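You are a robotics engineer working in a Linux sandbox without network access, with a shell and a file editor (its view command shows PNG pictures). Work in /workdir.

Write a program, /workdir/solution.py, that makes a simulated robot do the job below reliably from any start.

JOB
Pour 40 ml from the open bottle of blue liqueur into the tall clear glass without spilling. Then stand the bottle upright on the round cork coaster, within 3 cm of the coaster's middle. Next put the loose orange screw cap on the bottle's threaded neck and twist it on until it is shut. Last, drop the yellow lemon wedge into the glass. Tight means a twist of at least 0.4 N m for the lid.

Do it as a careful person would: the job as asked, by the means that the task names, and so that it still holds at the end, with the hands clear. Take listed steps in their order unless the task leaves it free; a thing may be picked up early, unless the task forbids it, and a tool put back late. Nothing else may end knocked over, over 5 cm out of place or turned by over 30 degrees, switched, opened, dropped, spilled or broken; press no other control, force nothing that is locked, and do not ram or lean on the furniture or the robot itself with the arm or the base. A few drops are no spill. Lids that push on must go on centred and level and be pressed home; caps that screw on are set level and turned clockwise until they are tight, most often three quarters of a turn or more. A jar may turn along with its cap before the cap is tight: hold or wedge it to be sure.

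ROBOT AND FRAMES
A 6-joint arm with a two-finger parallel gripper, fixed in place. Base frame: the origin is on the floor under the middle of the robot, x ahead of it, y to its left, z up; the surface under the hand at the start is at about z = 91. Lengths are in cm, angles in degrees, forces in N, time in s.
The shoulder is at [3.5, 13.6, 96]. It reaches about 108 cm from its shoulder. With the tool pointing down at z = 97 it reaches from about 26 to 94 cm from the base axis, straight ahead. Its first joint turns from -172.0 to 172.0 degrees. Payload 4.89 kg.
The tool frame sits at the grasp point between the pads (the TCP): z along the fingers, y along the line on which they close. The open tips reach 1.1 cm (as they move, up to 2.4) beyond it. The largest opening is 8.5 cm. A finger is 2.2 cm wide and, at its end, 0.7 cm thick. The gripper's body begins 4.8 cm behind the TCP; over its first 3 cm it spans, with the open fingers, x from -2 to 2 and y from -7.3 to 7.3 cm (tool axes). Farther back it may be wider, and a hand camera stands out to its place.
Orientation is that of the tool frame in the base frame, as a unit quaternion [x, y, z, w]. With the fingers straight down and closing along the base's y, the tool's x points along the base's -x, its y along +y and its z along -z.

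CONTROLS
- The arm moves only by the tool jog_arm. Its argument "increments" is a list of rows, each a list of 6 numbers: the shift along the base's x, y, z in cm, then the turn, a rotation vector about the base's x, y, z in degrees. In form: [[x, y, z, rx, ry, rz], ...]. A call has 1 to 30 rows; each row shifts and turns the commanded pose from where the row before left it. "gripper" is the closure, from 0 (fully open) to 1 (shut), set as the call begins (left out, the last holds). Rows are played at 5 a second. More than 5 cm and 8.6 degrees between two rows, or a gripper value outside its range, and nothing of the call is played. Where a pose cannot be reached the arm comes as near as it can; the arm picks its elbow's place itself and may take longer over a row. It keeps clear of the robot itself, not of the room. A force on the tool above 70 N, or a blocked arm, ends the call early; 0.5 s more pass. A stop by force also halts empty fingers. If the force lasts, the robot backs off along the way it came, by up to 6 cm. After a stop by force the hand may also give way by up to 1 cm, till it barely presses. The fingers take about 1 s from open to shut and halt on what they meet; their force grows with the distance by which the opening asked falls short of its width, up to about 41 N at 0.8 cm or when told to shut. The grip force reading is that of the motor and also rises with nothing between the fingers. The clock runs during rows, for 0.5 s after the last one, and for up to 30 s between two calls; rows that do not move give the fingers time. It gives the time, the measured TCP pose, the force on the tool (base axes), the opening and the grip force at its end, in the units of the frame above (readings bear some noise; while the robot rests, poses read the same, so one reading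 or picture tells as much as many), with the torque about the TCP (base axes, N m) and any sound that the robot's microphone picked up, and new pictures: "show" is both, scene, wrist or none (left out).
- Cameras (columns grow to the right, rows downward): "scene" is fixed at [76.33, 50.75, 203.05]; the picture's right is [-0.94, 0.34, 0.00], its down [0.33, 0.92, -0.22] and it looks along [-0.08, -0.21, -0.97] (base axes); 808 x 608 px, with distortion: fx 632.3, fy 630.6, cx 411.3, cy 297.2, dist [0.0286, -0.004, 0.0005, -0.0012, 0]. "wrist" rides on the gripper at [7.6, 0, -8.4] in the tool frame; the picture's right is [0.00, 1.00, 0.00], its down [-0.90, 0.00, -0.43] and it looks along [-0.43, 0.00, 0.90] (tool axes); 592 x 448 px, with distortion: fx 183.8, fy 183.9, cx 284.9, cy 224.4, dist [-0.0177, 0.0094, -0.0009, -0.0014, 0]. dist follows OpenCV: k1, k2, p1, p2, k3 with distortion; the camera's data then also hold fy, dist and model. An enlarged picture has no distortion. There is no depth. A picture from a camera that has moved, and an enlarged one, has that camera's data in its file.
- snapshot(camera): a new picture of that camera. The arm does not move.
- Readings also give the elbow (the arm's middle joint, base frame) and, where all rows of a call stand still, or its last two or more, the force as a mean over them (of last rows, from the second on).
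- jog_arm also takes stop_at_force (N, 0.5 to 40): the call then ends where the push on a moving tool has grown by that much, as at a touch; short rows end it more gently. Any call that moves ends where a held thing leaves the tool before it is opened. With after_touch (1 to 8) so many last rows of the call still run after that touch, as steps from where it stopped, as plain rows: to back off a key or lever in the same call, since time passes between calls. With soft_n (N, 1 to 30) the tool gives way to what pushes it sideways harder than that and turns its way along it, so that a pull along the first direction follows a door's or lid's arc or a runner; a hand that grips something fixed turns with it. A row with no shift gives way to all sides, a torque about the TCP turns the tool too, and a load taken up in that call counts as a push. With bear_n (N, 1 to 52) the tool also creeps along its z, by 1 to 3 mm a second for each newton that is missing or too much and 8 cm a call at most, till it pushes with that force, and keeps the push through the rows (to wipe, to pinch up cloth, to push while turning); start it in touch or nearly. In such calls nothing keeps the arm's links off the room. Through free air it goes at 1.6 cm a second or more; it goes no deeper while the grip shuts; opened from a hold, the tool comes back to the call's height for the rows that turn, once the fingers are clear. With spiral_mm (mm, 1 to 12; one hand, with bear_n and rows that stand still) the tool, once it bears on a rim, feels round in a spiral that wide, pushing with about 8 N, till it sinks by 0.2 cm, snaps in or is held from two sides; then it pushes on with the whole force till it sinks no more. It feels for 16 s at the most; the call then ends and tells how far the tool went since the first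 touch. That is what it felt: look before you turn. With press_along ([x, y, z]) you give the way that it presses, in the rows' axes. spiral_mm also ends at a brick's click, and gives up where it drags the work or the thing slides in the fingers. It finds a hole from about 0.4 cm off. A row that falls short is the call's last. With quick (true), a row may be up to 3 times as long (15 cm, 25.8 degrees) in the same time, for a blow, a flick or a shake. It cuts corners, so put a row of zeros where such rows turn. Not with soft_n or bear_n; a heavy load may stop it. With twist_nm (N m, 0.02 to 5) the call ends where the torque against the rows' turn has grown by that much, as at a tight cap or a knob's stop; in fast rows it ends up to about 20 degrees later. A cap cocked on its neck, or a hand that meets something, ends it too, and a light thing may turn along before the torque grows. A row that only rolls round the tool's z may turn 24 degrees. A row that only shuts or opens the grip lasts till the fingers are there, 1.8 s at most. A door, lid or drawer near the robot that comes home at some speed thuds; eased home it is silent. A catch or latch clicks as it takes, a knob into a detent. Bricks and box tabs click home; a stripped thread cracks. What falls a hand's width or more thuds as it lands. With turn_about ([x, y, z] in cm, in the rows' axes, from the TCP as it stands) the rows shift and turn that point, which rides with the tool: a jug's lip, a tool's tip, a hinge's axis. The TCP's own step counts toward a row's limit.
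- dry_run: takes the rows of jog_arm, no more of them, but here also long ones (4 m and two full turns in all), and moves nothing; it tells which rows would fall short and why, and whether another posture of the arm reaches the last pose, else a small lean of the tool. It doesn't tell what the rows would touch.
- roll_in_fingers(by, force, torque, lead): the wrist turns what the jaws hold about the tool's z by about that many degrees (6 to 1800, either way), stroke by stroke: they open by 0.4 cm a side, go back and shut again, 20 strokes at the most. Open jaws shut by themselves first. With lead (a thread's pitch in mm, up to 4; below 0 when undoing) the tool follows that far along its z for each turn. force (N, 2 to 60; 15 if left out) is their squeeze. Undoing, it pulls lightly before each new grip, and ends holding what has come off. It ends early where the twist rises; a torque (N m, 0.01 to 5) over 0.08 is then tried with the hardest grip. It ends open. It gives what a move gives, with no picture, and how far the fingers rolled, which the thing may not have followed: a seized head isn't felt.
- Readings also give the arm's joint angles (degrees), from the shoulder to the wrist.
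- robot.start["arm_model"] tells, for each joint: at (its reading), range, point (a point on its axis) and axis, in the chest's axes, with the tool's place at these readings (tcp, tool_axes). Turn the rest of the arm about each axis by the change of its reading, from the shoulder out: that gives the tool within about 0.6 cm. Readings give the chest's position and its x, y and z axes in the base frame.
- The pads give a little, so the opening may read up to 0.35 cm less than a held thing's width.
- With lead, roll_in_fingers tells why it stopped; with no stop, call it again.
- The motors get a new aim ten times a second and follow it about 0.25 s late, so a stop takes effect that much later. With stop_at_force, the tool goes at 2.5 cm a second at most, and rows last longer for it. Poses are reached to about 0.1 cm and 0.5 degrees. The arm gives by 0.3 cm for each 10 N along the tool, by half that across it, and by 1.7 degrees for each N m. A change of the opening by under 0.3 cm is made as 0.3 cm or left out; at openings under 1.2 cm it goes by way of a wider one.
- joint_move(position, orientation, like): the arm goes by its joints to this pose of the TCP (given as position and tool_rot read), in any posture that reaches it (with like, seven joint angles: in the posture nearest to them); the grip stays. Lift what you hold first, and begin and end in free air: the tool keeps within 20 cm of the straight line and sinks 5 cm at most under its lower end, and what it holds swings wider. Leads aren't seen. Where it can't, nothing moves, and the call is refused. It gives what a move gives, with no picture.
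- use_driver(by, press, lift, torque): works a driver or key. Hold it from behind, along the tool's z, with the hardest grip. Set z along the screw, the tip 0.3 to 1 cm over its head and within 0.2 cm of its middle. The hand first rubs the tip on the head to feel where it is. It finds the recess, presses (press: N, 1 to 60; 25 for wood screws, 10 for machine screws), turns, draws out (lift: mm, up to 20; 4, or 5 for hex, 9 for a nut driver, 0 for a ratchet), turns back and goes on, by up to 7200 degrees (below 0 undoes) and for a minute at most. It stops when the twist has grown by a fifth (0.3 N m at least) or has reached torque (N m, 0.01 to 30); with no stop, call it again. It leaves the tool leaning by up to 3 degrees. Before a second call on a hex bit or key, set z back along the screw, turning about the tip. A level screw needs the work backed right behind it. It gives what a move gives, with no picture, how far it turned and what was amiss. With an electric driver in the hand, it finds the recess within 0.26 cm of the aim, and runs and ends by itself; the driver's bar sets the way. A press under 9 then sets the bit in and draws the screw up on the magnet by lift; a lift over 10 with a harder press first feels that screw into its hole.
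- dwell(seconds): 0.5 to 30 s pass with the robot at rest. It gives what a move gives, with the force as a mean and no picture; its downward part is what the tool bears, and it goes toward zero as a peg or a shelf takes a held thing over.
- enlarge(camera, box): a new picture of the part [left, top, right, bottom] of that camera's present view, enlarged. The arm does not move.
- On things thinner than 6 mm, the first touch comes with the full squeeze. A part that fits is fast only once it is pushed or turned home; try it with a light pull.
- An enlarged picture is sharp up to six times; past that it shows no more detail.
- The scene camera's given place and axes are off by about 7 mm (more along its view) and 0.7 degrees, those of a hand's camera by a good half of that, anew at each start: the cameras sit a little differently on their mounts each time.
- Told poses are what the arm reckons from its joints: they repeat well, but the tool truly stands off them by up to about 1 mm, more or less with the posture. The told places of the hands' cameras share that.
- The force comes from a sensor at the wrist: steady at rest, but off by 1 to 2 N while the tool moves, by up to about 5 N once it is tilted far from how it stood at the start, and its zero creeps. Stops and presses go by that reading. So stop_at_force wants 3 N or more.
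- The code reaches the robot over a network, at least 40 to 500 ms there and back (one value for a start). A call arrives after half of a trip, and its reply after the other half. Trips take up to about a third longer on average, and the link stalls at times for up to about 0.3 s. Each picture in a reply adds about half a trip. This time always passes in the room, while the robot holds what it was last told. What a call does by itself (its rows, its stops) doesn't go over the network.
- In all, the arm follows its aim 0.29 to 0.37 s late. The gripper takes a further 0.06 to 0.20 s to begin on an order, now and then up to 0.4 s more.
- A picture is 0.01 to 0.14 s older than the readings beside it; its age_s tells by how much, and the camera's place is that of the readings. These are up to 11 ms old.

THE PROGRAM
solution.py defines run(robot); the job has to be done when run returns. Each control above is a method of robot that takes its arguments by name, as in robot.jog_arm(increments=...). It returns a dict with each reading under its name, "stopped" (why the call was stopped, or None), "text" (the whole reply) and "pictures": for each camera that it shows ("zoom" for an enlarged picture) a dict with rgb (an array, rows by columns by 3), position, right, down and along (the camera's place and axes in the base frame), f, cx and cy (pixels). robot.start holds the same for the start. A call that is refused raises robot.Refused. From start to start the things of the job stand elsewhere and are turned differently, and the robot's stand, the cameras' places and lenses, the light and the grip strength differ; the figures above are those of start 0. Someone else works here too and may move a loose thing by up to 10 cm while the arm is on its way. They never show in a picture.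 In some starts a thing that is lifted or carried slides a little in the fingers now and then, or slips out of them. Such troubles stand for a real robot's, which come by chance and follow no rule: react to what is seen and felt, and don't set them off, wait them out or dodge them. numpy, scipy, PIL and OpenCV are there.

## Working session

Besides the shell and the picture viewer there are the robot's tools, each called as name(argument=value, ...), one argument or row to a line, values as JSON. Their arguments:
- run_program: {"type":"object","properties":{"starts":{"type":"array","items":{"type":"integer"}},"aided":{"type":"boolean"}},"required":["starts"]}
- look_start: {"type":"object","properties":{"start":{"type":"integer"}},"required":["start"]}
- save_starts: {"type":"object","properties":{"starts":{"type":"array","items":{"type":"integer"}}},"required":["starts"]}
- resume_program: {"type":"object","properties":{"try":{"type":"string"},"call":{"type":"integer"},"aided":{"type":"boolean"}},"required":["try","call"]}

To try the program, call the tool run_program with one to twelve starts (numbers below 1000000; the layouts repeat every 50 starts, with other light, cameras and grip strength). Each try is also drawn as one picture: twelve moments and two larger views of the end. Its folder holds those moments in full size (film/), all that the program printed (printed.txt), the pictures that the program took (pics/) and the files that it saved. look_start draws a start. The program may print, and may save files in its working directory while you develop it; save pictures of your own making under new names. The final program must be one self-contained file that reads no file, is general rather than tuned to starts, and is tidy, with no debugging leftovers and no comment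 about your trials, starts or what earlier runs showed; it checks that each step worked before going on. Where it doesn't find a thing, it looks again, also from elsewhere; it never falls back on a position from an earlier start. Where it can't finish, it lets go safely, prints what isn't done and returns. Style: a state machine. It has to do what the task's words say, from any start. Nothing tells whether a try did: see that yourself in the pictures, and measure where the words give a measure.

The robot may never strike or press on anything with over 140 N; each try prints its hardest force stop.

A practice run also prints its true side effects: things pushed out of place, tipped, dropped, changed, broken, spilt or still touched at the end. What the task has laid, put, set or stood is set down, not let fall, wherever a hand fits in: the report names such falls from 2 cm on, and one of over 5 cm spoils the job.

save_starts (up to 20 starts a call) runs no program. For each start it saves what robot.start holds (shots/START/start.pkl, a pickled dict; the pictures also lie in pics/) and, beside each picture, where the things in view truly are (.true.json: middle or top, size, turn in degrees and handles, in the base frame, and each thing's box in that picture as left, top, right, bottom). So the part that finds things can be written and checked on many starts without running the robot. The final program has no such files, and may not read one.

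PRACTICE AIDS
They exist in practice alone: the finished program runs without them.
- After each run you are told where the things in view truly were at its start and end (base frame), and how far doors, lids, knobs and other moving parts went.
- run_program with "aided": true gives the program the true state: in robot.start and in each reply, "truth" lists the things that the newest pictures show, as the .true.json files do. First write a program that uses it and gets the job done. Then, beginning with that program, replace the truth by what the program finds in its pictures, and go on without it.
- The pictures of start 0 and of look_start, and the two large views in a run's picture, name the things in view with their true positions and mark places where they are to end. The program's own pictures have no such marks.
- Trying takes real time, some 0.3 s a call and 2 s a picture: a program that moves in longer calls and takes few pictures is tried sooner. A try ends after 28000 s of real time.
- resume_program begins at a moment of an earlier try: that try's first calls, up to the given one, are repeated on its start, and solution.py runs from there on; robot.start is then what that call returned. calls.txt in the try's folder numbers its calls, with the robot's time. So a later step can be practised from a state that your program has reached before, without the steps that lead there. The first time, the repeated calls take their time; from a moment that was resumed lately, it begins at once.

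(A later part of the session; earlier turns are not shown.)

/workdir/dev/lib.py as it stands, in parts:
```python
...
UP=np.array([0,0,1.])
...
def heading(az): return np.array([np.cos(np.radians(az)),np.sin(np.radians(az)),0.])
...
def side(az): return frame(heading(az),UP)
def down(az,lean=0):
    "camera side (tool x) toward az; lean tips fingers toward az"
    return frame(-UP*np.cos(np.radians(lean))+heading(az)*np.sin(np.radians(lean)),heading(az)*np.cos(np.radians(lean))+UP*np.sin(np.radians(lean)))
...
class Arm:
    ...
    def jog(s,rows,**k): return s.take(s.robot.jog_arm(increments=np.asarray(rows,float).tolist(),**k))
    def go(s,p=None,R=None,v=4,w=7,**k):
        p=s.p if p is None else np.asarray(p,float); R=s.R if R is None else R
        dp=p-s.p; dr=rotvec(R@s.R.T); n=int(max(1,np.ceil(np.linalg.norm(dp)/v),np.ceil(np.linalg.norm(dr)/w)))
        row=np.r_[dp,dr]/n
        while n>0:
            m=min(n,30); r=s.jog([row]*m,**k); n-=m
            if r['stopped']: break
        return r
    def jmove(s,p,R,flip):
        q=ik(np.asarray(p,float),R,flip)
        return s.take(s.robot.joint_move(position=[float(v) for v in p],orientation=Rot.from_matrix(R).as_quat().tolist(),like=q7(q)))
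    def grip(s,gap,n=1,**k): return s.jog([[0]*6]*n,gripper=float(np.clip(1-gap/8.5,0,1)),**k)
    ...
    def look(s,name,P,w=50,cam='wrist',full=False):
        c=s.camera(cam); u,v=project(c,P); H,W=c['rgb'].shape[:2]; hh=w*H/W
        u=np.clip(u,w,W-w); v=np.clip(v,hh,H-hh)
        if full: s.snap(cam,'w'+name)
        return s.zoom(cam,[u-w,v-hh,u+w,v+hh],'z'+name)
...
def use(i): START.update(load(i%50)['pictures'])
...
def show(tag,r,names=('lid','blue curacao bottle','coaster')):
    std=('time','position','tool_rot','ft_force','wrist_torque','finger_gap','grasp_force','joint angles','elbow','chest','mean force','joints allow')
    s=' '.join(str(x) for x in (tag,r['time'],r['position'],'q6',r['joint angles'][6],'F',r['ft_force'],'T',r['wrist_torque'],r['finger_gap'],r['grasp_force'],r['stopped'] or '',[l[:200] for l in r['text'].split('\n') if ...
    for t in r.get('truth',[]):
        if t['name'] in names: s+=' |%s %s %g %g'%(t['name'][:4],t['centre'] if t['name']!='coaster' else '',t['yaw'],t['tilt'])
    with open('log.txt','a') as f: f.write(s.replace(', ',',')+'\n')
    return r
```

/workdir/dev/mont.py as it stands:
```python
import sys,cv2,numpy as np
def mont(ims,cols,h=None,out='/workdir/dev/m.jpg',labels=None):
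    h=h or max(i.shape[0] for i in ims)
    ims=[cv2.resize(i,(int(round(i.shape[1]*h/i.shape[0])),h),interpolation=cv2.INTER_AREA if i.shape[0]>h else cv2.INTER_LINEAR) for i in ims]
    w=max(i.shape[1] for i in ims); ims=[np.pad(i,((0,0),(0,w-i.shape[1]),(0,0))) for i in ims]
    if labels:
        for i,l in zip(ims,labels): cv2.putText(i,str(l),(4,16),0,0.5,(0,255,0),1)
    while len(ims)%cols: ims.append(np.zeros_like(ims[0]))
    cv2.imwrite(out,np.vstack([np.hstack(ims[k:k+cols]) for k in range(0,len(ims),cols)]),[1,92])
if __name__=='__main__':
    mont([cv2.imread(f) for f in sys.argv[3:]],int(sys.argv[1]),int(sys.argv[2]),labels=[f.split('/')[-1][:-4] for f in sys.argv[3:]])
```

run_program(
  starts=[0,1,2,3,4,5,6,7],
)

```text
start 0: the program ran to its end; ended at 5 s after 2 calls; force stops 0; side effects: none; picture: runs/015_start0/film.png
truly, at the start (base frame, cm): blue curacao bottle middle [72.6, 54.7, 105.9], turned 104.0 degrees; tall glass middle [84.8, 40.5, 98.5], turned -53.0 degrees; coaster middle [70.2, 26.2, 91.3], turned -139.0 degrees; lemon wedge middle [102.6, -4.5, 91.9], turned 110.0 degrees
truly, at the end (base frame, cm): blue curacao bottle middle [72.6, 54.7, 105.9], turned 104.0 degrees; tall glass middle [84.8, 40.5, 98.5], turned -53.0 degrees; coaster middle [70.2, 26.2, 91.3], turned -139.0 degrees; lemon wedge middle [102.6, -4.5, 91.9], turned 110.0 degrees

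start 1: the program ran to its end; ended at 5 s after 2 calls; force stops 0; side effects: none; picture: runs/015_start1/film.png
truly, at the start (base frame, cm): blue curacao bottle middle [53.3, 46.3, 105.9], turned -65.0 degrees; tall glass middle [69.2, 2.6, 98.5], turned -24.0 degrees; coaster middle [68.8, 21.0, 91.3], turned 4.0 degrees; lemon wedge middle [72.4, -16.9, 91.9], turned -38.0 degrees
truly, at the end (base frame, cm): blue curacao bottle middle [53.3, 46.3, 105.9], turned -65.0 degrees; tall glass middle [69.2, 2.6, 98.5], turned -24.0 degrees; coaster middle [68.8, 21.0, 91.3], turned 4.0 degrees; lemon wedge middle [72.4, -16.9, 91.9], turned -38.0 degrees

start 2: the program ran to its end; ended at 5 s after 2 calls; force stops 0; side effects: none; picture: runs/015_start2/film.png
truly, at the start (base frame, cm): blue curacao bottle middle [65.1, 57.6, 105.9], turned -161.0 degrees; tall glass middle [86.8, -2.9, 98.5], turned 151.0 degrees; coaster middle [58.6, 33.6, 91.3], turned 8.0 degrees; lemon wedge middle [58.6, -2.0, 91.9], turned -143.0 degrees; lid middle [46.0, 5.0, 92.2], turned 180.0 degrees
truly, at the end (base frame, cm): blue curacao bottle middle [65.1, 57.6, 105.9], turned -161.0 degrees; tall glass middle [86.8, -2.9, 98.5], turned 151.0 degrees; coaster middle [58.6, 33.6, 91.3], turned 8.0 degrees; lemon wedge middle [58.6, -2.0, 91.9], turned -143.0 degrees; lid middle [46.0, 5.0, 92.2], turned 180.0 degrees

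start 3: the program ran to its end; ended at 5 s after 2 calls; force stops 0; side effects: none; picture: runs/015_start3/film.png
truly, at the start (base frame, cm): blue curacao bottle middle [51.4, 47.9, 105.9], turned 116.0 degrees; tall glass middle [74.0, 28.1, 98.5], turned 41.0 degrees; coaster middle [59.0, 27.4, 91.3], turned 139.0 degrees; lemon wedge middle [75.2, 6.8, 91.9], turned 52.0 degrees
truly, at the end (base frame, cm): blue curacao bottle middle [51.4, 47.9, 105.9], turned 116.0 degrees; tall glass middle [74.0, 28.1, 98.5], turned 41.0 degrees; coaster middle [59.0, 27.4, 91.3], turned 139.0 degrees; lemon wedge middle [75.2, 6.8, 91.9], turned 52.0 degrees

start 4: the program ran to its end; ended at 5 s after 2 calls; force stops 0; side effects: none; picture: runs/015_start4/film.png
truly, at the start (base frame, cm): blue curacao bottle middle [47.6, 31.2, 105.9], turned 5.0 degrees; tall glass middle [91.5, 37.2, 98.5], turned 91.0 degrees; coaster middle [65.0, 44.1, 91.3], turned -9.0 degrees; lemon wedge middle [68.3, 30.2, 91.9], turned 37.0 degrees
truly, at the end (base frame, cm): blue curacao bottle middle [47.6, 31.2, 105.9], turned 5.0 degrees; tall glass middle [91.5, 37.2, 98.5], turned 91.0 degrees; coaster middle [65.0, 44.1, 91.3], turned -9.0 degrees; lemon wedge middle [68.3, 30.2, 91.9], turned 37.0 degrees

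start 5: the program ran to its end; ended at 5 s after 2 calls; force stops 0; side effects: none; picture: runs/015_start5/film.png
truly, at the start (base frame, cm): blue curacao bottle middle [41.8, 77.6, 105.9], turned 167.0 degrees; tall glass middle [45.0, 32.1, 98.5], turned 127.0 degrees; coaster middle [44.3, 57.9, 91.3], turned -19.0 degrees; lemon wedge middle [68.1, 36.5, 91.9], turned -91.0 degrees
truly, at the end (base frame, cm): blue curacao bottle middle [41.8, 77.6, 105.9], turned 167.0 degrees; tall glass middle [45.0, 32.1, 98.5], turned 127.0 degrees; coaster middle [44.3, 57.9, 91.3], turned -19.0 degrees; lemon wedge middle [68.1, 36.5, 91.9], turned -91.0 degrees

start 6: the program ran to its end; ended at 5 s after 2 calls; force stops 0; side effects: none; picture: runs/015_start6/film.png
truly, at the start (base frame, cm): blue curacao bottle middle [38.5, 51.3, 105.9], turned -42.0 degrees; tall glass middle [70.1, 29.0, 98.5], turned 133.0 degrees; coaster middle [54.8, 35.9, 91.3], turned -30.0 degrees; lemon wedge middle [81.5, 12.2, 91.9], turned 0.0 degrees
truly, at the end (base frame, cm): blue curacao bottle middle [38.5, 51.3, 105.9], turned -42.0 degrees; tall glass middle [70.1, 29.0, 98.5], turned 133.0 degrees; coaster middle [54.8, 35.9, 91.3], turned -30.0 degrees; lemon wedge middle [81.5, 12.2, 91.9], turned 0.0 degrees

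start 7: the program ran to its end; ended at 5 s after 2 calls; force stops 0; side effects: none; picture: runs/015_start7/film.png
truly, at the start (base frame, cm): blue curacao bottle middle [57.2, 16.9, 105.9], turned -141.0 degrees; tall glass middle [103.3, 22.7, 98.5], turned -70.0 degrees; coaster middle [78.1, 13.0, 91.3], turned 168.0 degrees; lemon wedge middle [96.0, 17.4, 91.9], turned -26.0 degrees
truly, at the end (base frame, cm): blue curacao bottle middle [57.2, 16.9, 105.9], turned -141.0 degrees; tall glass middle [103.3, 22.7, 98.5], turned -70.0 degrees; coaster middle [78.1, 13.0, 91.3], turned 168.0 degrees; lemon wedge middle [96.0, 17.4, 91.9], turned -26.0 degrees
```

```bash
cd /workdir/runs; for d in $(ls -d 0* | tail -8); do echo $d $(cat $d/log.txt); done
```

```text
015_start0 (0.0, 32.8, 32.0, 'lat', 0.1)
015_start1 (0.0, 28.9, 28.9, 'lat', 0.1)
015_start2 (0.0, 26.3, 26.4, 'lat', 0.1)
015_start3 (0.0, 27.3, 26.6, 'lat', 0.1)
015_start4 (0.0, 26.3, 26.3, 'lat', 0.3)
015_start5 (0.0, 32.1, 31.9, 'lat', 0.3)
015_start6 (0.0, 26.7, 26.5, 'lat', 0.2)
015_start7 (0.0, 30.1, 30.4, 'lat', 0.2)
```

```bash
cd /workdir; cat > solution.py <<'E'
import sys,os; sys.path.insert(0,'/workdir/dev')
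from lib import *
def get(r,n): return np.array([t for t in r['truth'] if t['name']==n][0]['centre'])
def run(robot):
    A=Arm(robot); use(6)
    B=np.array([38.5,51.3,91]); C=np.array([54.8,35.9,91.6]); h=heading(55)
    A.jmove(B-h*15+UP*45,side(55),-1)
    r=A.go(B-h*15+UP*12,show='wrist'); B[:2]=get(r,'blue curacao bottle')[:2]
    A.go(B-h*8+UP*12); A.go(B+UP*12,v=1.5); show('grip',A.grip(0,2)); show('lift',A.go(A.p+UP*3,v=1))
    show('over',A.go(C+UP*14,side(40),v=3,show='scene'))
    show('down',A.go(C+UP*11,v=0.4,stop_at_force=6))
    show('down',A.jog([[0,0,-.05,0,0,0]]*4,stop_at_force=6))
    show('rest',robot.dwell(seconds=1))
    A.grip(8.5,2); A.go(A.p-heading(40)*10); A.go(A.p+UP*35)
    r=A.jmove(np.array([50,8,125.]),down(-30),1); r=A.go([55,8,110],show='wrist'); K=get(r,'lid'); K[2]=91; B=get(r,'blue curacao bottle'); B[2]=121.4
    A.grip(5.5,2); A.go(K+UP*8); A.go(K+UP*2.85,v=1)
    show('grip',A.grip(0,2)); 
    A.go(K+UP*37); A.go(B+UP*5.5,down(10),show='wrist')
    show('touch',A.go(B+UP*0,v=0.3,stop_at_force=6))
    show('bear',A.jog([[0]*6]*5,bear_n=15))
    for k in range(12):
        r=A.jog([[0,0,0,0,0,-5]]*6,bear_n=20,twist_nm=0.15); show('turn',r)
        if r['stopped']: break
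E
sed -i "s/r\['stopped'\] or ''/(r['stopped'] or '')[:45]/; s/\[l\[:200\] for l in r\['text'\].split('\\\\n') if not l.startswith(std)\]/[l[:200] for l in r['text'].split('\\\\n') if l and l!=r['stopped'] and not l.startswith(std)]/" dev/lib.py
```

```text
(no output)
```

run_program(
  starts=[6],
  aided=true,
)

```text
start 6: the program ran to its end; ended at 69 s after 32 calls; force stops 0; side effects: spare blue/cap is still touched; picture: runs/016_start6/film.png
truly, at the start (base frame, cm): blue curacao bottle middle [38.5, 51.3, 105.9], turned -42.0 degrees; tall glass middle [70.1, 29.0, 98.5], turned 133.0 degrees; coaster middle [54.8, 35.9, 91.3], turned -30.0 degrees; lemon wedge middle [81.5, 12.2, 91.9], turned 0.0 degrees
truly, at the end (base frame, cm): blue curacao bottle middle [54.9, 36.0, 106.5], turned -61.0 degrees; tall glass middle [70.1, 29.0, 98.5], turned 133.0 degrees; coaster middle [54.8, 35.8, 91.3], turned -31.0 degrees; lemon wedge middle [81.5, 12.2, 91.9], turned 0.0 degrees; lid middle [54.9, 36.0, 120.5], turned -4.0 degrees
```

```bash
cd /workdir/runs/016_start6; cat log.txt | cut -c1-260; tail -4 calls.txt
```

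```text
grip 11.7 [38.43,51.26,103.07] q6 0.0 F [-3.3,3.5,-1.2] T [0.25,-0.18,-0.47] 7.28 33.4   |blue [38.5,51.3,105.9] -42 0 |coas  -30 0
lift 13.1 [38.4,51.24,105.98] q6 0.0 F [-2.4,3.7,-12.7] T [0.27,-0.22,-0.47] 7.28 34.1   |blue [38.4,51.3,108.8] -42 0 |coas  -30 0
over 15.5 [54.88,35.87,105.56] q6 0.1 F [-2.5,3.9,-12.3] T [0.12,-0.2,-0.52] 7.28 33.9   |blue [54.9,35.9,108.4] -57 0 |coas  -30 0 |lid [60.8,11.3,92.2] -135 0
down 17.8 [54.85,35.95,103.66] q6 0.0 F [-2.4,3.5,-9.7] T [0.14,-0.18,-0.45] 7.28 34.0 stopped in row 7: the force on the tool chang  |blue [54.9,36.0,106.5] -57 0 |coas  -30 0 |lid [60.8,11.3,92.2] -135 0
down 19.4 [54.84,35.96,103.65] q6 0.0 F [-2.5,3.4,-10.1] T [0.1,-0.19,-0.49] 7.28 33.7 stopped in row 4: the force on the tool chang  |blue [54.9,36.0,106.5] -57 0 |coas  -30 0 |lid [60.8,11.3,92.2] -135 0
rest 21.2 [54.84,35.96,103.66] q6 0.0 F [-2.6,3.2,-11.4] T [0.11,-0.17,-0.45] 7.28 33.9   |blue [54.9,36.0,106.5] -57 0 |coas  -30 0 |lid [60.8,11.3,92.2] -135 0
grip 40.6 [60.73,11.27,93.92] q6 -152.4 F [-0.1,0.1,0.8] T [-0.01,-0.02,0.02] 3.41 33.6   |blue [54.9,36.0,106.5] -57 0 |coas  -30 0 |lid [60.8,11.3,92.2] -135 0
touch 48.8 [55.02,36.02,124.27] q6 -166.0 F [-0.1,-0.1,1.0] T [0.02,-0.06,0.01] 3.41 33.1 stopped in row 12: the force on the tool chan  |blue [54.9,36.0,106.5] -57 0 |coas  -30 0 |lid [55.1,36.0,122.6] -95 0
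bear 50.6 [54.95,36.0,124.24] q6 -166.1 F [-0.4,-0.1,14.9] T [0.14,0.06,0.0] 3.41 33.5   |blue [54.9,36.0,106.5] -57 0 |coas  -30 0 |lid [55.0,36.0,122.5] -95 0
turn 52.6 [54.93,36.03,122.5] q6 -136.2 F [-1.3,0.3,19.7] T [0.17,0.18,0.02] 3.41 33.6   |blue [54.9,36.0,106.5] -57 0 |coas  -30 0 |lid [55.0,36.0,120.8] -125 0
turn 54.6 [54.98,36.01,122.46] q6 -106.3 F [-0.6,1.1,23.0] T [-0.17,0.12,0.05] 3.41 34.1   |blue [55.0,36.0,106.5] -58 0 |coas  -30 0 |lid [55.0,36.0,120.8] -155 0
turn 56.7 [54.96,36.0,122.42] q6 -76.1 F [-0.4,0.9,19.0] T [-0.06,-0.15,0.06] 3.41 34.1   |blue [55.0,36.0,106.5] -58 0 |coas  -30 0 |lid [55.0,35.9,120.7] 175 0
turn 58.7 [54.99,35.96,122.39] q6 -46.0 F [-1.0,1.1,19.1] T [-0.11,-0.08,0.02] 3.41 33.7   |blue [55.0,35.9,106.5] -59 0 |coas  -30 0 |lid [55.0,35.9,120.7] 145 0
turn 60.8 [54.99,35.92,122.36] q6 -16.2 F [0.0,0.5,19.5] T [-0.05,0.01,0.04] 3.41 33.4   |blue [55.0,35.9,106.5] -59 0 |coas  -31 0 |lid [55.0,35.9,120.7] 115 0
turn 62.8 [54.99,35.94,122.33] q6 13.6 F [0.0,0.2,19.4] T [-0.11,-0.07,0.04] 3.41 33.6   |blue [55.0,35.9,106.5] -60 0 |coas  -31 0 |lid [54.9,35.9,120.6] 86 0
turn 64.8 [54.94,35.96,122.3] q6 44.0 F [0.4,-0.9,19.8] T [-0.09,0.18,0.06] 3.41 33.6   |blue [54.9,36.0,106.5] -60 0 |coas  -31 0 |lid [54.9,36.0,120.6] 55 0
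turn 66.9 [54.9,35.93,122.27] q6 73.9 F [0.2,-0.3,19.1] T [-0.05,0.13,0.04] 3.41 33.9   |blue [54.9,35.9,106.5] -61 0 |coas  -31 0 |lid [54.9,35.9,120.6] 25 0
turn 69.2 [54.92,35.93,122.25] q6 103.4 F [-0.3,0.3,1.0] T [-0.08,-0.03,0.0] 3.41 33.3 stopped in row 6: the torque grew by the amou  |blue [54.9,36.0,106.5] -61 0 |coas  -31 0 |lid [54.9,36.0,120.5] -4 0
29 62.8 s jog_arm
30 64.8 s jog_arm
31 66.9 s jog_arm
32 69.2 s jog_arm
```

```bash
cd /workdir; cat > solution.py <<'E'
import sys,os; sys.path.insert(0,'/workdir/dev')
from lib import *
def run(robot):
    A=Arm(robot); use(6)
    show('start',A.r)
    for b in (27,30,33,36,39):
        r=A.jog([[0,0,0,0,0,0]]*6,bear_n=b); z=A.p[2]
        r=A.jog([[0,0,0,0,0,-2]]*5,bear_n=b); show('b%d z%.2f'%(b,z),r)
        if A.p[2]<121.7: break
    A.jog([[0,0,0.3,0,0,0]]*3); A.grip(5,2); A.go(A.p+UP*4); A.go(R=down(10)); show('up',A.grip(1.9,2))
    A.look('a',A.p-UP*3,60)
    show('touch',A.go(A.p-UP*4,v=0.4,stop_at_force=6))
    for b in (40,46,52):
        r=A.jog([[0,0,0,0,0,0]]*8,bear_n=b); z=A.p[2]
        r=A.jog([[0,0,0,0,0,-2]]*6,bear_n=b); show('tips b%d z%.2f'%(b,z),r)
    A.look('b',A.p-UP*3,60)
    t=0.3
    while True:
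        r=A.jog([[0,0,0,0,0,0]]*8,bear_n=52); t0=r['wrist_torque'][2]
        r=A.jog([[0,0,0,0,0,-1.5]]*5,bear_n=52,twist_nm=t); show('t%.2f+%.2f'%(t,t0),r)
        if not r['stopped']: break
        t+=0.06
E
```

```text
(no output)
```

resume_program(
  try="runs/016_start6",
  call=32,
  aided=true,
)

```text
start 6: the program ran to its end; ended at 110 s after 24 calls; force stops 0; side effects: spare blue/cap is still touched; picture: runs/017_start6/film.png
truly, at the start (base frame, cm): blue curacao bottle middle [38.5, 51.3, 105.9], turned -42.0 degrees; tall glass middle [70.1, 29.0, 98.5], turned 133.0 degrees; coaster middle [54.8, 35.9, 91.3], turned -30.0 degrees; lemon wedge middle [81.5, 12.2, 91.9], turned 0.0 degrees
truly, at the end (base frame, cm): blue curacao bottle middle [55.1, 35.4, 106.5], turned -78.0 degrees; tall glass middle [70.1, 29.0, 98.5], turned 133.0 degrees; coaster middle [54.8, 35.7, 91.3], turned -34.0 degrees; lemon wedge middle [81.5, 12.2, 91.9], turned 0.0 degrees; lid middle [55.1, 35.2, 120.5], turned -31.0 degrees
truly, parts that move: top bar sink unit drawer slides from 0 (shut) to 475 (open) mm: 0 at the start, 0 to 0 on the way, 0 at the end; second bar sink unit drawer slides from 0 (shut) to 475 (open) mm: 0 at the start, 0 to 0 on the way, 0 at the end
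```

```bash
cd /workdir/runs/017_start6; cat log.txt | cut -c1-260
```

```text
start 69.2 [54.92,35.93,122.24] q6 103.4 F [-0.3,0.3,1.0] T [-0.08,-0.03,0.0] 3.41 33.5 stopped in row 6: the torque grew by the amou  |blue [54.9,36.0,106.5] -61 0 |coas  -31 0 |lid [54.9,36.0,120.5] -4 0
b27 z122.22 73.0 [54.95,35.9,122.17] q6 112.6 F [-0.9,-0.1,27.0] T [-0.04,0.06,0.22] 3.41 33.9   |blue [55.0,35.9,106.5] -63 0 |coas  -31 0 |lid [54.9,35.9,120.5] -12 0
b30 z122.16 76.9 [54.9,35.92,122.08] q6 122.6 F [-0.7,-1.5,29.6] T [-0.1,0.1,0.29] 3.41 33.5   |blue [54.9,35.9,106.5] -68 0 |coas  -32 0 |lid [54.9,35.9,120.5] -20 0
b33 z122.07 80.8 [54.9,35.92,121.95] q6 132.5 F [-1.2,0.3,31.5] T [0.02,0.07,0.31] 3.41 33.3   |blue [54.9,35.9,106.5] -74 0 |coas  -33 0 |lid [54.9,35.9,120.5] -28 0
b36 z121.94 84.6 [54.91,35.94,121.33] q6 142.8 F [-0.3,0.5,29.7] T [0.0,0.06,0.17] 3.44 33.7   |blue [54.9,35.9,106.5] -77 0 |coas  -34 0 |lid [54.9,35.9,120.5] -30 0
up 93.0 [55.1,35.81,124.89] q6 175.2 F [-0.2,0.2,-0.3] T [-0.04,-0.04,0.02] 1.92 0.1   |blue [54.9,35.9,106.5] -77 0 |coas  -34 0 |lid [54.9,35.9,120.5] -31 0
touch 94.8 [55.05,35.82,124.13] q6 175.2 F [-0.7,-0.3,1.0] T [0.03,-0.08,0.0] 1.92 0.2 stopped in row 4: the force on the tool chang  |blue [55.0,35.9,106.5] -77 0 |coas  -34 0 |lid [55.0,35.9,120.5] -30 0
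tips b40 z124.06 98.9 [54.97,35.67,124.08] q6 175.1 F [-0.1,2.0,39.7] T [-0.07,0.1,0.0] 1.8 6.9  ['out of reach,approached as far as the arm can: row 1 (row 1: joint 6 at its end (1 is at the shoulder); short by 0.0 cm and 1.0 degrees)'] |blue [54.9,35.9,106.5
tips b46 z124.07 102.4 [55.0,35.52,124.06] q6 175.3 F [-1.2,4.0,45.7] T [-0.05,0.17,0.01] 1.8 7.0  ['out of reach,approached as far as the arm can: row 1 (row 1: joint 6 at its end (1 is at the shoulder); short by 0.0 cm and 2.0 degrees)'] |blue [54.9,35.8,106
tips b52 z124.06 105.9 [55.1,35.3,124.07] q6 175.2 F [-1.2,4.6,50.7] T [-0.01,0.19,0.0] 1.8 7.0  ['out of reach,approached as far as the arm can: row 1 (row 1: joint 6 at its end (1 is at the shoulder); short by 0.0 cm and 2.0 degrees)'] |blue [55.0,35.6,106.5
t0.30+-0.02 109.6 [55.18,35.07,124.08] q6 175.1 F [-1.8,4.3,51.3] T [0.05,0.22,-0.01] 1.77 6.5  ['out of reach,approached as far as the arm can: row 1 (row 1: joint 6 at its end (1 is at the shoulder); short by 0.0 cm and 1.0 degrees)'] |blue [55.1,35.4,106.5]
```

```bash
cd /workdir; cat > solution.py <<'E'
import sys,os; sys.path.insert(0,'/workdir/dev')
from lib import *
def run(robot):
    A=Arm(robot); use(6)
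    A.grip(5,2); A.go(A.p+UP*4); A.jog([[0,0,0,0,0,20]]*8); show('up',A.grip(2.0,2))
    show('touch',A.go(A.p-UP*4,v=0.4,stop_at_force=6))
    for b in (40,46,52):
        r=A.jog([[0,0,0,0,0,0]]*8,bear_n=b); z=A.p[2]
        r=A.jog([[0,0,0,0,0,-2]]*7,bear_n=b); show('tips b%d z%.2f'%(b,z),r)
    A.look('b',A.p-UP*3,60)
    t=0.3
    while True:
        r=A.jog([[0,0,0,0,0,0]]*8,bear_n=52); t0=r['wrist_torque'][2]
        r=A.jog([[0,0,0,0,0,-1.5]]*5,bear_n=52,twist_nm=t); show('t%.2f+%.2f'%(t,t0),r)
        if not r['stopped']: break
        t+=0.06
E
```

```text
(no output)
```

resume_program(
  try="runs/016_start6",
  call=32,
  aided=true,
)

```text
start 6: the program ran to its end; ended at 107 s after 18 calls; force stops 0; side effects: spare blue/cap is still touched; picture: runs/018_start6/film.png
truly, at the start (base frame, cm): blue curacao bottle middle [38.5, 51.3, 105.9], turned -42.0 degrees; tall glass middle [70.1, 29.0, 98.5], turned 133.0 degrees; coaster middle [54.8, 35.9, 91.3], turned -30.0 degrees; lemon wedge middle [81.5, 12.2, 91.9], turned 0.0 degrees
truly, at the end (base frame, cm): blue curacao bottle middle [54.9, 35.8, 106.5], turned -75.0 degrees; tall glass middle [70.1, 29.0, 98.5], turned 133.0 degrees; coaster middle [54.7, 35.8, 91.3], turned -34.0 degrees; lemon wedge middle [81.5, 12.2, 91.9], turned 0.0 degrees; lid middle [54.9, 35.8, 120.5], turned -27.0 degrees
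```

```bash
cd /workdir/runs/018_start6; cat log.txt | cut -c1-260
```

```text
up 75.9 [54.93,35.96,126.2] q6 -56.9 F [-0.2,-0.4,-0.3] T [0.06,-0.04,0.01] 2.01 0.0   |blue [55.0,36.0,106.5] -61 0 |coas  -31 0 |lid [55.0,36.0,120.5] -4 0
touch 78.1 [54.96,35.95,124.15] q6 -56.9 F [-0.5,-0.1,0.6] T [0.0,-0.08,0.02] 2.01 0.0 stopped in row 7: the force on the tool chang  |blue [55.0,36.0,106.5] -61 0 |coas  -31 0 |lid [55.0,36.0,120.5] -4 0
tips b40 z124.07 83.4 [54.82,35.87,124.06] q6 -43.7 F [-0.2,0.8,39.4] T [-0.14,-0.03,0.21] 1.8 3.7   |blue [55.0,35.9,106.5] -63 0 |coas  -32 0 |lid [55.0,35.9,120.5] -13 0
tips b46 z124.05 88.0 [54.83,35.89,124.04] q6 -29.6 F [0.7,-0.4,45.5] T [-0.27,-0.04,0.24] 1.83 5.0   |blue [55.0,35.9,106.5] -67 0 |coas  -32 0 |lid [55.0,35.9,120.5] -18 0
tips b52 z124.03 92.7 [54.89,35.83,124.04] q6 -15.3 F [2.8,0.4,51.7] T [-0.37,-0.19,0.25] 1.83 5.3   |blue [54.9,35.8,106.5] -71 0 |coas  -33 0 |lid [54.9,35.8,120.5] -23 0
t0.30+0.02 96.7 [54.95,35.87,124.12] q6 -14.0 F [-0.6,-0.4,4.0] T [-0.09,-0.07,0.03] 1.64 0.1 stopped in row 3: the torque grew by the amou  |blue [54.9,35.9,106.5] -72 0 |coas  -33 0 |lid [54.9,35.9,120.5] -24 0
t0.36+-0.01 100.4 [54.98,35.8,124.13] q6 -12.9 F [-0.1,-0.1,6.0] T [-0.07,0.03,0.03] 1.64 0.0 stopped in row 3: the torque grew by the amou  |blue [54.9,35.8,106.5] -72 0 |coas  -34 0 |lid [54.9,35.9,120.5] -25 0
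t0.42+0.02 106.5 [54.98,35.66,124.03] q6 -5.5 F [1.3,0.2,50.7] T [-0.55,0.14,0.21] 1.83 6.3   |blue [54.9,35.8,106.5] -75 0 |coas  -34 0 |lid [54.9,35.8,120.5] -27 0
```

```bash
cd /workdir; cat > solution.py <<'E'
import sys,os; sys.path.insert(0,'/workdir/dev')
from lib import *
def run(robot):
    A=Arm(robot); use(6)
    A.grip(5,2); A.jog([[0,0,0,0,0,20]]*8)
    show('deep',A.go(A.p-UP*6,v=0.4,stop_at_force=6))
    A.look('a',A.p+UP*2,100,full=True)
    A.go(np.r_[A.p[:2],120.]); show('grip',A.grip(0,2)); A.look('b',A.p+UP*1,80)
    for b in (30,52,52):
        r=A.jog([[0,0,0,0,0,0]]*8,bear_n=b); show('bear',r)
    A.look('c',A.p+UP*2,100)
    for k in range(3):
        r=A.jog([[0,0,0,0,0,-2]]*5,bear_n=52); show('deep',r)
    t=0.4
    while True:
        r=A.jog([[0,0,0,0,0,0]]*8,bear_n=52); t0=r['wrist_torque'][2]
        r=A.jog([[0,0,0,0,0,-1.5]]*5,bear_n=52,twist_nm=t); show('t%.2f+%.2f'%(t,t0),r)
        if not r['stopped']: break
        t+=0.06
E
```

```text
(no output)
```

resume_program(
  try="runs/016_start6",
  call=32,
  aided=true,
)

```text
start 6: the program ran to its end; ended at 114 s after 25 calls; force stops 1, the hardest at 70 N; side effects: spare blue is still touched; spare blue/cap is still touched; picture: runs/019_start6/film.png
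truly, at the start (base frame, cm): blue curacao bottle middle [38.5, 51.3, 105.9], turned -42.0 degrees; tall glass middle [70.1, 29.0, 98.5], turned 133.0 degrees; coaster middle [54.8, 35.9, 91.3], turned -30.0 degrees; lemon wedge middle [81.5, 12.2, 91.9], turned 0.0 degrees
truly, at the end (base frame, cm): blue curacao bottle middle [55.4, 36.1, 106.4], turned -81.0 degrees; tall glass middle [70.1, 29.0, 98.5], turned 133.0 degrees; coaster middle [55.0, 35.9, 91.2], turned -38.0 degrees; lemon wedge middle [81.5, 12.2, 91.9], turned 0.0 degrees; lid middle [55.3, 36.1, 120.5], turned -35.0 degrees
```

```bash
cd /workdir/runs/019_start6; cat log.txt | cut -c1-260;  python3 /workdir/dev/mont.py 4 340 $(ls pics/*.png | grep -v scene | tail -4)
```

```text
deep 77.2 [55.01,35.99,116.91] q6 -56.9 F [-0.1,0.2,1.4] T [-0.02,-0.03,0.02] 4.99 0.2 stopped in row 15: the force on the tool chan  |blue [55.0,36.0,106.5] -61 0 |coas  -31 0 |lid [55.0,36.0,120.5] -4 0
grip 80.8 [54.97,35.95,119.97] q6 -56.9 F [-0.7,-0.2,0.0] T [0.03,-0.09,0.01] 3.41 33.7   |blue [55.0,36.0,106.5] -61 0 |coas  -31 0 |lid [55.0,36.0,120.5] -4 0
bear 83.6 [54.93,35.93,119.23] q6 -56.8 F [-0.2,0.3,23.9] T [0.01,-0.01,-0.03] 3.35 34.0   |blue [54.9,35.9,106.5] -60 0 |coas  -31 0 |lid [54.9,35.9,120.5] -3 0
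bear 86.1 [54.9,35.9,118.25] q6 -56.9 F [-0.2,0.4,51.7] T [-0.2,0.02,0.01] 3.47 32.1   |blue [54.9,35.9,106.4] -60 0 |coas  -31 0 |lid [54.9,35.9,120.5] -3 0
bear 88.5 [54.9,35.91,118.24] q6 -56.9 F [-0.2,0.4,51.6] T [-0.14,0.0,0.01] 3.47 32.2   |blue [54.9,35.9,106.4] -60 0 |coas  -31 0 |lid [54.9,35.9,120.5] -2 0
deep 90.3 [55.0,36.02,118.26] q6 -53.3 F [-1.0,-0.4,2.3] T [-0.19,0.0,-0.01] 3.53 32.2 stopped in row 4: the force on the tool passe ['stops so far: 1,the hardest at 70 N'] |blue [55.0,36.0,106.5] -60 0 |coas  -31 0 |lid [55.0,36.1,120.5] -5 0
deep 92.1 [54.89,35.98,118.17] q6 -44.0 F [-1.2,-0.6,50.7] T [-0.16,0.32,0.23] 3.53 32.4  ['stops so far: 1,the hardest at 70 N'] |blue [54.9,36.0,106.4] -64 0 |coas  -32 0 |lid [54.9,36.0,120.5] -13 0
deep 93.9 [54.91,35.98,118.14] q6 -34.0 F [-1.7,-0.5,50.9] T [0.02,0.31,0.29] 3.53 31.7  ['stops so far: 1,the hardest at 70 N'] |blue [55.0,36.0,106.4] -70 0 |coas  -34 0 |lid [54.9,36.1,120.5] -22 0
t0.40+0.01 97.6 [55.05,36.04,118.2] q6 -32.4 F [-0.7,-1.0,4.7] T [-0.05,0.07,-0.02] 3.53 32.3 stopped in row 3: the torque grew by the amou ['stops so far: 1,the hardest at 70 N'] |blue [55.0,36.0,106.5] -72 0 |coas  -35 0 |lid [55.0,36.1,120.5] -24 0
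t0.46+0.00 101.5 [55.08,36.05,118.18] q6 -31.2 F [-0.8,-0.7,4.7] T [-0.1,0.11,-0.04] 3.53 32.2 stopped in row 3: the torque grew by the amou ['stops so far: 1,the hardest at 70 N'] |blue [55.1,36.1,106.5] -73 0 |coas  -35 0 |lid [55.1,36.1,120.5] -25 0
t0.52+0.00 105.3 [55.2,36.0,118.18] q6 -30.0 F [-0.8,0.6,3.9] T [-0.17,0.07,-0.05] 3.53 32.2 stopped in row 4: the torque grew by the amou ['stops so far: 1,the hardest at 70 N'] |blue [55.2,36.1,106.5] -74 0 |coas  -35 0 |lid [55.2,36.1,120.5] -26 0
t0.58+0.01 109.1 [55.29,36.02,118.17] q6 -28.3 F [-1.3,-0.2,4.3] T [-0.05,0.02,-0.06] 3.53 31.5 stopped in row 4: the torque grew by the amou ['stops so far: 1,the hardest at 70 N'] |blue [55.3,36.1,106.5] -76 0 |coas  -36 0 |lid [55.3,36.1,120.5] -28 0
t0.64+0.03 113.8 [55.36,36.07,118.1] q6 -21.6 F [-1.0,-0.1,53.8] T [-0.23,0.38,0.29] 3.53 31.6  ['stops so far: 1,the hardest at 70 N'] |blue [55.4,36.1,106.4] -81 0 |coas  -38 0 |lid [55.3,36.1,120.5] -34 0
```

View /workdir/dev/m.jpg

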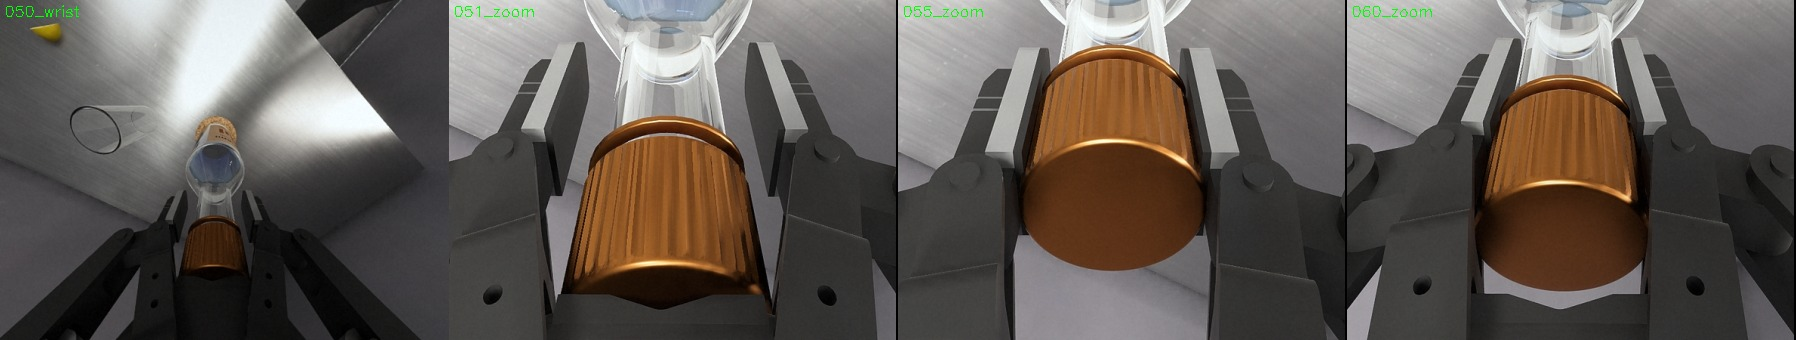

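```bash
cd /workdir; cat > solution.py <<'E'
import sys,os; sys.path.insert(0,'/workdir/dev')
from lib import *
def run(robot):
    A=Arm(robot); use(6); c=A.p.copy()
    A.grip(5,2); A.go(A.p+UP*3); A.jog([[0,0,0,0,0,20]]*8)
    t=0.4
    for gap in (2.6,3.0):
        show('up',A.grip(gap,2)); A.go(np.r_[c[:2],125.2])
        show('touch',A.go(A.p-UP*3,v=0.4,stop_at_force=6))
        r=A.jog([[0,0,0,0,0,0]]*12,bear_n=52); show('bear',r); A.look('b%g'%gap,A.p-UP*3,60)
        r=A.jog([[0,0,0,0,0,-2]]*9,bear_n=52); show('turn',r)
        while True:
            r=A.jog([[0,0,0,0,0,0]]*10,bear_n=52); t0=r['wrist_torque'][2]
            r=A.jog([[0,0,0,0,0,-1.5]]*5,bear_n=52,twist_nm=t); show('t%.2f+%.2f'%(t,t0),r)
            if not r['stopped']: break
            t+=0.04
        A.jog([[0,0,0.5,0,0,0]]*6)
E
```

```text
(no output)
```

resume_program(
  try="runs/016_start6",
  call=32,
  aided=true,
)

```text
start 6: the program ran to its end; ended at 131 s after 27 calls; force stops 0; side effects: spare blue/cap is still touched; picture: runs/020_start6/film.png
truly, at the start (base frame, cm): blue curacao bottle middle [38.5, 51.3, 105.9], turned -42.0 degrees; tall glass middle [70.1, 29.0, 98.5], turned 133.0 degrees; coaster middle [54.8, 35.9, 91.3], turned -30.0 degrees; lemon wedge middle [81.5, 12.2, 91.9], turned 0.0 degrees
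truly, at the end (base frame, cm): blue curacao bottle middle [56.7, 35.3, 106.5], turned -96.0 degrees; tall glass middle [70.1, 29.0, 98.5], turned 133.0 degrees; coaster middle [55.1, 35.6, 91.3], turned -34.0 degrees; lemon wedge middle [81.5, 12.2, 91.9], turned 0.0 degrees; lid middle [56.8, 35.1, 120.6], turned -48.0 degrees
```

```bash
cd /workdir/runs/020_start6; cat log.txt | cut -c1-260;  python3 /workdir/dev/mont.py 4 340 $(ls pics/*.png | grep -v scene | tail -2)
```

```text
up 75.9 [54.96,35.98,125.2] q6 -56.8 F [-0.3,-0.2,-0.4] T [0.03,-0.06,0.01] 2.6 0.1   |blue [55.0,36.0,106.5] -61 0 |coas  -31 0 |lid [55.0,36.0,120.5] -4 0
touch 78.7 [54.91,35.95,124.1] q6 -56.8 F [-0.4,0.5,1.1] T [-0.05,-0.12,0.02] 2.6 0.2 stopped in row 5: the force on the tool chang  |blue [54.9,35.9,106.5] -61 0 |coas  -31 0 |lid [54.9,35.9,120.5] -4 0
bear 82.8 [54.73,35.85,124.04] q6 -56.8 F [1.6,2.1,58.3] T [-0.1,-0.03,-0.01] 2.33 18.7   |blue [54.9,35.9,106.5] -61 0 |coas  -31 0 |lid [54.9,35.9,120.5] -4 0
turn 86.3 [54.82,35.91,123.42] q6 -39.0 F [-1.8,1.2,38.0] T [-0.05,0.01,0.11] 4.68 13.5   |blue [55.1,35.9,106.5] -64 0 |coas  -32 0 |lid [55.1,35.9,120.5] -16 0
t0.40+0.04 90.4 [54.98,35.93,119.33] q6 -37.5 F [-0.8,0.8,9.6] T [-0.15,-0.09,-0.01] 8.77 0.1 stopped in row 3: the torque grew by the amou  |blue [55.2,35.8,106.5] -66 0 |coas  -32 0 |lid [55.3,35.8,120.5] -18 0
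t0.44+0.02 94.6 [55.17,35.99,119.26] q6 -35.7 F [-1.0,0.3,9.8] T [-0.13,-0.07,0.01] 8.77 0.1 stopped in row 3: the torque grew by the amou  |blue [55.3,35.9,106.5] -67 0 |coas  -32 0 |lid [55.4,35.8,120.5] -19 0
t0.48+-0.01 99.1 [55.45,35.92,119.24] q6 -32.6 F [-1.0,1.1,11.0] T [-0.2,-0.04,-0.02] 8.8 0.2 stopped in row 4: the torque grew by the amou  |blue [55.4,35.9,106.5] -69 0 |coas  -32 0 |lid [55.5,35.8,120.5] -22 1
t0.52+0.00 104.2 [55.7,35.86,118.76] q6 -25.1 F [-0.1,2.4,51.2] T [-0.79,-0.34,0.26] 8.8 0.1   |blue [55.6,35.9,106.5] -76 0 |coas  -33 0 |lid [55.6,35.8,120.5] -28 1
up 112.8 [55.67,35.93,119.87] q6 -24.9 F [-0.6,0.4,6.9] T [-0.09,0.0,0.01] 8.68 1.5   |blue [55.7,35.9,106.5] -76 0 |coas  -33 0 |lid [55.7,35.9,120.5] -29 0
touch 116.2 [55.0,35.93,123.85] q6 -24.7 F [0.0,0.3,1.2] T [-0.06,-0.02,0.01] 3.04 0.6 stopped in row 4: the force on the tool chang  |blue [55.7,35.9,106.5] -76 0 |coas  -33 0 |lid [55.7,35.9,120.5] -29 0
bear 120.1 [55.23,35.85,121.45] q6 -25.2 F [-1.8,1.8,8.3] T [0.01,0.15,0.03] 3.41 6.6   |blue [55.9,35.7,106.5] -77 1 |coas  -33 0 |lid [56.1,35.5,120.6] -30 1
turn 123.0 [55.49,35.73,120.11] q6 -6.9 F [-3.2,4.7,52.0] T [-0.25,0.17,0.03] 3.6 11.1   |blue [56.3,35.5,106.5] -88 2 |coas  -34 0 |lid [56.3,35.2,120.6] -40 2
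t0.52+-0.01 128.1 [55.59,35.74,120.11] q6 0.8 F [-0.5,4.6,51.9] T [-0.21,0.17,0.05] 3.6 10.8   |blue [56.5,35.4,106.5] -95 1 |coas  -34 0 |lid [56.3,35.1,120.6] -47 1
```

View /workdir/dev/m.jpg

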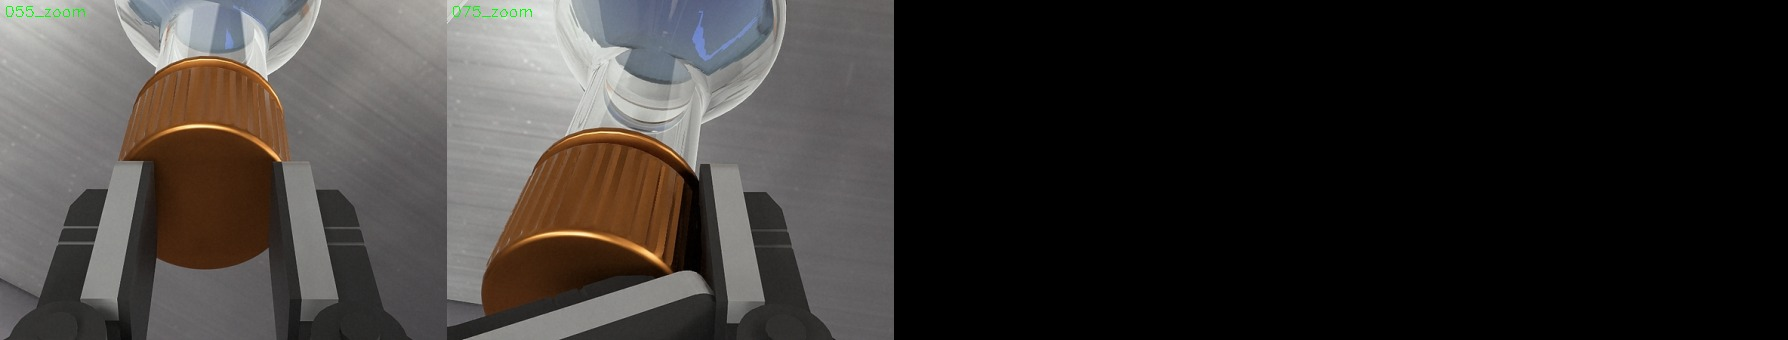

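```bash
cd /workdir; cat > solution.py <<'E'
import sys,os; sys.path.insert(0,'/workdir/dev')
from lib import *
def rel(r):
    y={t['name']:t['yaw'] for t in r['truth']}; return (y['blue curacao bottle']-y['lid']+180)%360-180
def run(robot):
    A=Arm(robot); use(6)
    def back(n):
        A.jog([[0]*6]*5,bear_n=33)
        r=A.jog([[0,0,0,0,0,4]]*5+[[0,0,0,0,0,10]]*n,bear_n=33); show('back rel %d'%rel(r),r)
        r=A.jog([[0,0,0.3,0,0,0]]*3); A.grip(4.5,2); A.go(np.r_[A.p[:2],122.1]); A.grip(0,2)
    back(7)
    A.jog([[0]*6]*8,bear_n=30)
    r=A.jog([[0,0,0,0,0,-23]]*5,bear_n=30); show('fast30 rel %d'%rel(r),r)
    back(8)
    A.jog([[0]*6]*8,bear_n=34)
    r=A.jog([[0,0,0,0,0,-23]]*5,bear_n=34); show('fast34 rel %d'%rel(r),r)
    back(8)
    A.jog([[0]*6]*8,bear_n=34)
    try:
        r=A.jog([[0,0,0,0,0,-40]]*3,quick=True); show('quick rel %d'%rel(r),r)
    except robot.Refused as e: print(e)
E
```

```text
(no output)
```

resume_program(
  try="runs/016_start6",
  call=32,
  aided=true,
)

```text
start 6: the program ran to its end; ended at 115 s after 24 calls; force stops 0; side effects: spare blue/cap is still touched; picture: runs/021_start6/film.png
truly, at the start (base frame, cm): blue curacao bottle middle [38.5, 51.3, 105.9], turned -42.0 degrees; tall glass middle [70.1, 29.0, 98.5], turned 133.0 degrees; coaster middle [54.8, 35.9, 91.3], turned -30.0 degrees; lemon wedge middle [81.5, 12.2, 91.9], turned 0.0 degrees
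truly, at the end (base frame, cm): blue curacao bottle middle [54.9, 35.9, 106.5], turned 6.0 degrees; tall glass middle [70.1, 29.0, 98.5], turned 133.0 degrees; coaster middle [54.8, 35.8, 91.3], turned -29.0 degrees; lemon wedge middle [81.5, 12.2, 91.9], turned 0.0 degrees; lid middle [54.9, 35.9, 120.5], turned 54.0 degrees
row 1 steps farther than a row can; nothing moved
```

```bash
cd /workdir/runs/021_start6; cat log.txt | cut -c1-300
```

```text
back rel -146 74.2 [54.89,35.89,122.26] q6 13.3 F [0.8,1.0,35.0] T [-0.07,0.02,-0.07] 3.41 33.5   |blue [54.9,35.9,106.5] -60 0 |coas  -31 0 |lid [54.9,35.9,120.6] 86 0
fast30 rel -48 84.9 [54.92,35.88,121.24] q6 127.4 F [-0.3,-1.2,27.8] T [-0.03,0.15,0.36] 3.41 33.9   |blue [54.9,35.9,106.5] -74 0 |coas  -31 0 |lid [54.9,35.9,120.5] -26 0
back rel -143 90.2 [54.94,35.94,121.18] q6 28.2 F [0.9,0.3,33.6] T [-0.17,0.19,-0.08] 3.41 33.3   |blue [54.9,35.9,106.5] -72 0 |coas  -31 0 |lid [54.9,35.9,120.6] 71 0
fast34 rel -48 100.9 [54.93,35.95,121.09] q6 142.3 F [-1.3,-0.9,31.7] T [0.03,0.09,0.37] 3.41 33.7   |blue [54.9,35.9,106.5] -87 0 |coas  -31 0 |lid [54.9,35.9,120.5] -39 0
back rel -48 106.1 [54.9,35.9,120.81] q6 43.8 F [-2.2,-0.2,31.8] T [-0.23,0.07,-0.3] 3.41 34.1   |blue [54.9,35.9,106.5] 4 0 |coas  -30 0 |lid [54.9,35.9,120.5] 52 0
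```

```bash
cd /workdir; cat > solution.py <<'E'
import sys,os; sys.path.insert(0,'/workdir/dev')
from lib import *
def rel(r):
    y={t['name']:t['yaw'] for t in r['truth']}; return (y['blue curacao bottle']-y['lid']+180)%360-180
def run(robot):
    A=Arm(robot); use(6); c=np.r_[A.p[:2],121.7]
    def ramp(tag,Ps):
        z0=A.p[2]
        for b in Ps:
            r=A.jog([[0]*6]*6,bear_n=b,press_along=[0,0,-1]); z=A.p[2]
            r=A.jog([[0,0,0,0,0,-2]]*5,bear_n=b,press_along=[0,0,-1],turn_about=list(c-A.p)); show('%s P%d dz %.2f %.2f rel %d'%(tag,b,z-z0,A.p[2]-z0,rel(r)),r,())
            if A.p[2]<z0-0.55: break
        A.look(tag,c,70)
        A.jog([[0,0,0.2,0,0,0]]*3); show('open',A.grip(5,2))
    A.grip(5,2); A.go(A.p+UP*5); A.jog([[0,0,0,0,0,20]]*13)
    R=down(40,90); A.go(c+UP*6-R[:,2]*.8,R); A.go(c-UP*0.3-R[:,2]*.8,R,v=1); show('grip',A.grip(0,2))
    ramp('side',(30,34,38,42,46,50))
E
```

```text
(no output)
```

resume_program(
  try="runs/016_start6",
  call=32,
  aided=true,
)

```text
start 6: the program ran to its end; ended at 90 s after 11 calls; force stops 0; side effects: spare blue/cap is still touched; picture: runs/022_start6/film.png
truly, at the start (base frame, cm): blue curacao bottle middle [38.5, 51.3, 105.9], turned -42.0 degrees; tall glass middle [70.1, 29.0, 98.5], turned 133.0 degrees; coaster middle [54.8, 35.9, 91.3], turned -30.0 degrees; lemon wedge middle [81.5, 12.2, 91.9], turned 0.0 degrees
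truly, at the end (base frame, cm): blue curacao bottle middle [55.0, 34.7, 106.6], turned -61.0 degrees; tall glass middle [70.1, 29.0, 98.5], turned 133.0 degrees; coaster middle [54.8, 35.8, 91.3], turned -31.0 degrees; lemon wedge middle [81.5, 12.2, 91.9], turned 0.0 degrees; lid middle [55.2, 33.7, 120.7], turned -4.0 degrees
```

```bash
cd /workdir/runs/022_start6; cat log.txt | cut -c1-300
```

```text
grip 81.2 [54.49,35.89,127.12] q6 -175.4 F [-2.3,2.6,-0.9] T [-0.15,-0.34,-0.33] 0.0 27.4   |blue [55.0,36.0,106.5] -61 0 |coas  -31 0 |lid [55.0,36.0,120.5] -4 0
side P30 dz -3.24 -3.32 rel -57 85.0 [54.28,35.93,123.8] q6 -167.2 F [-0.4,4.8,29.9] T [0.06,-0.69,-0.18] 0.0 23.6  
open 89.7 [54.28,35.96,124.15] q6 -167.2 F [-1.7,3.3,4.2] T [-0.25,-0.4,-0.27] 5.05 0.0   |blue [55.0,34.7,106.6] -61 4 |coas  -31 0 |lid [55.2,33.7,120.7] -4 4
```

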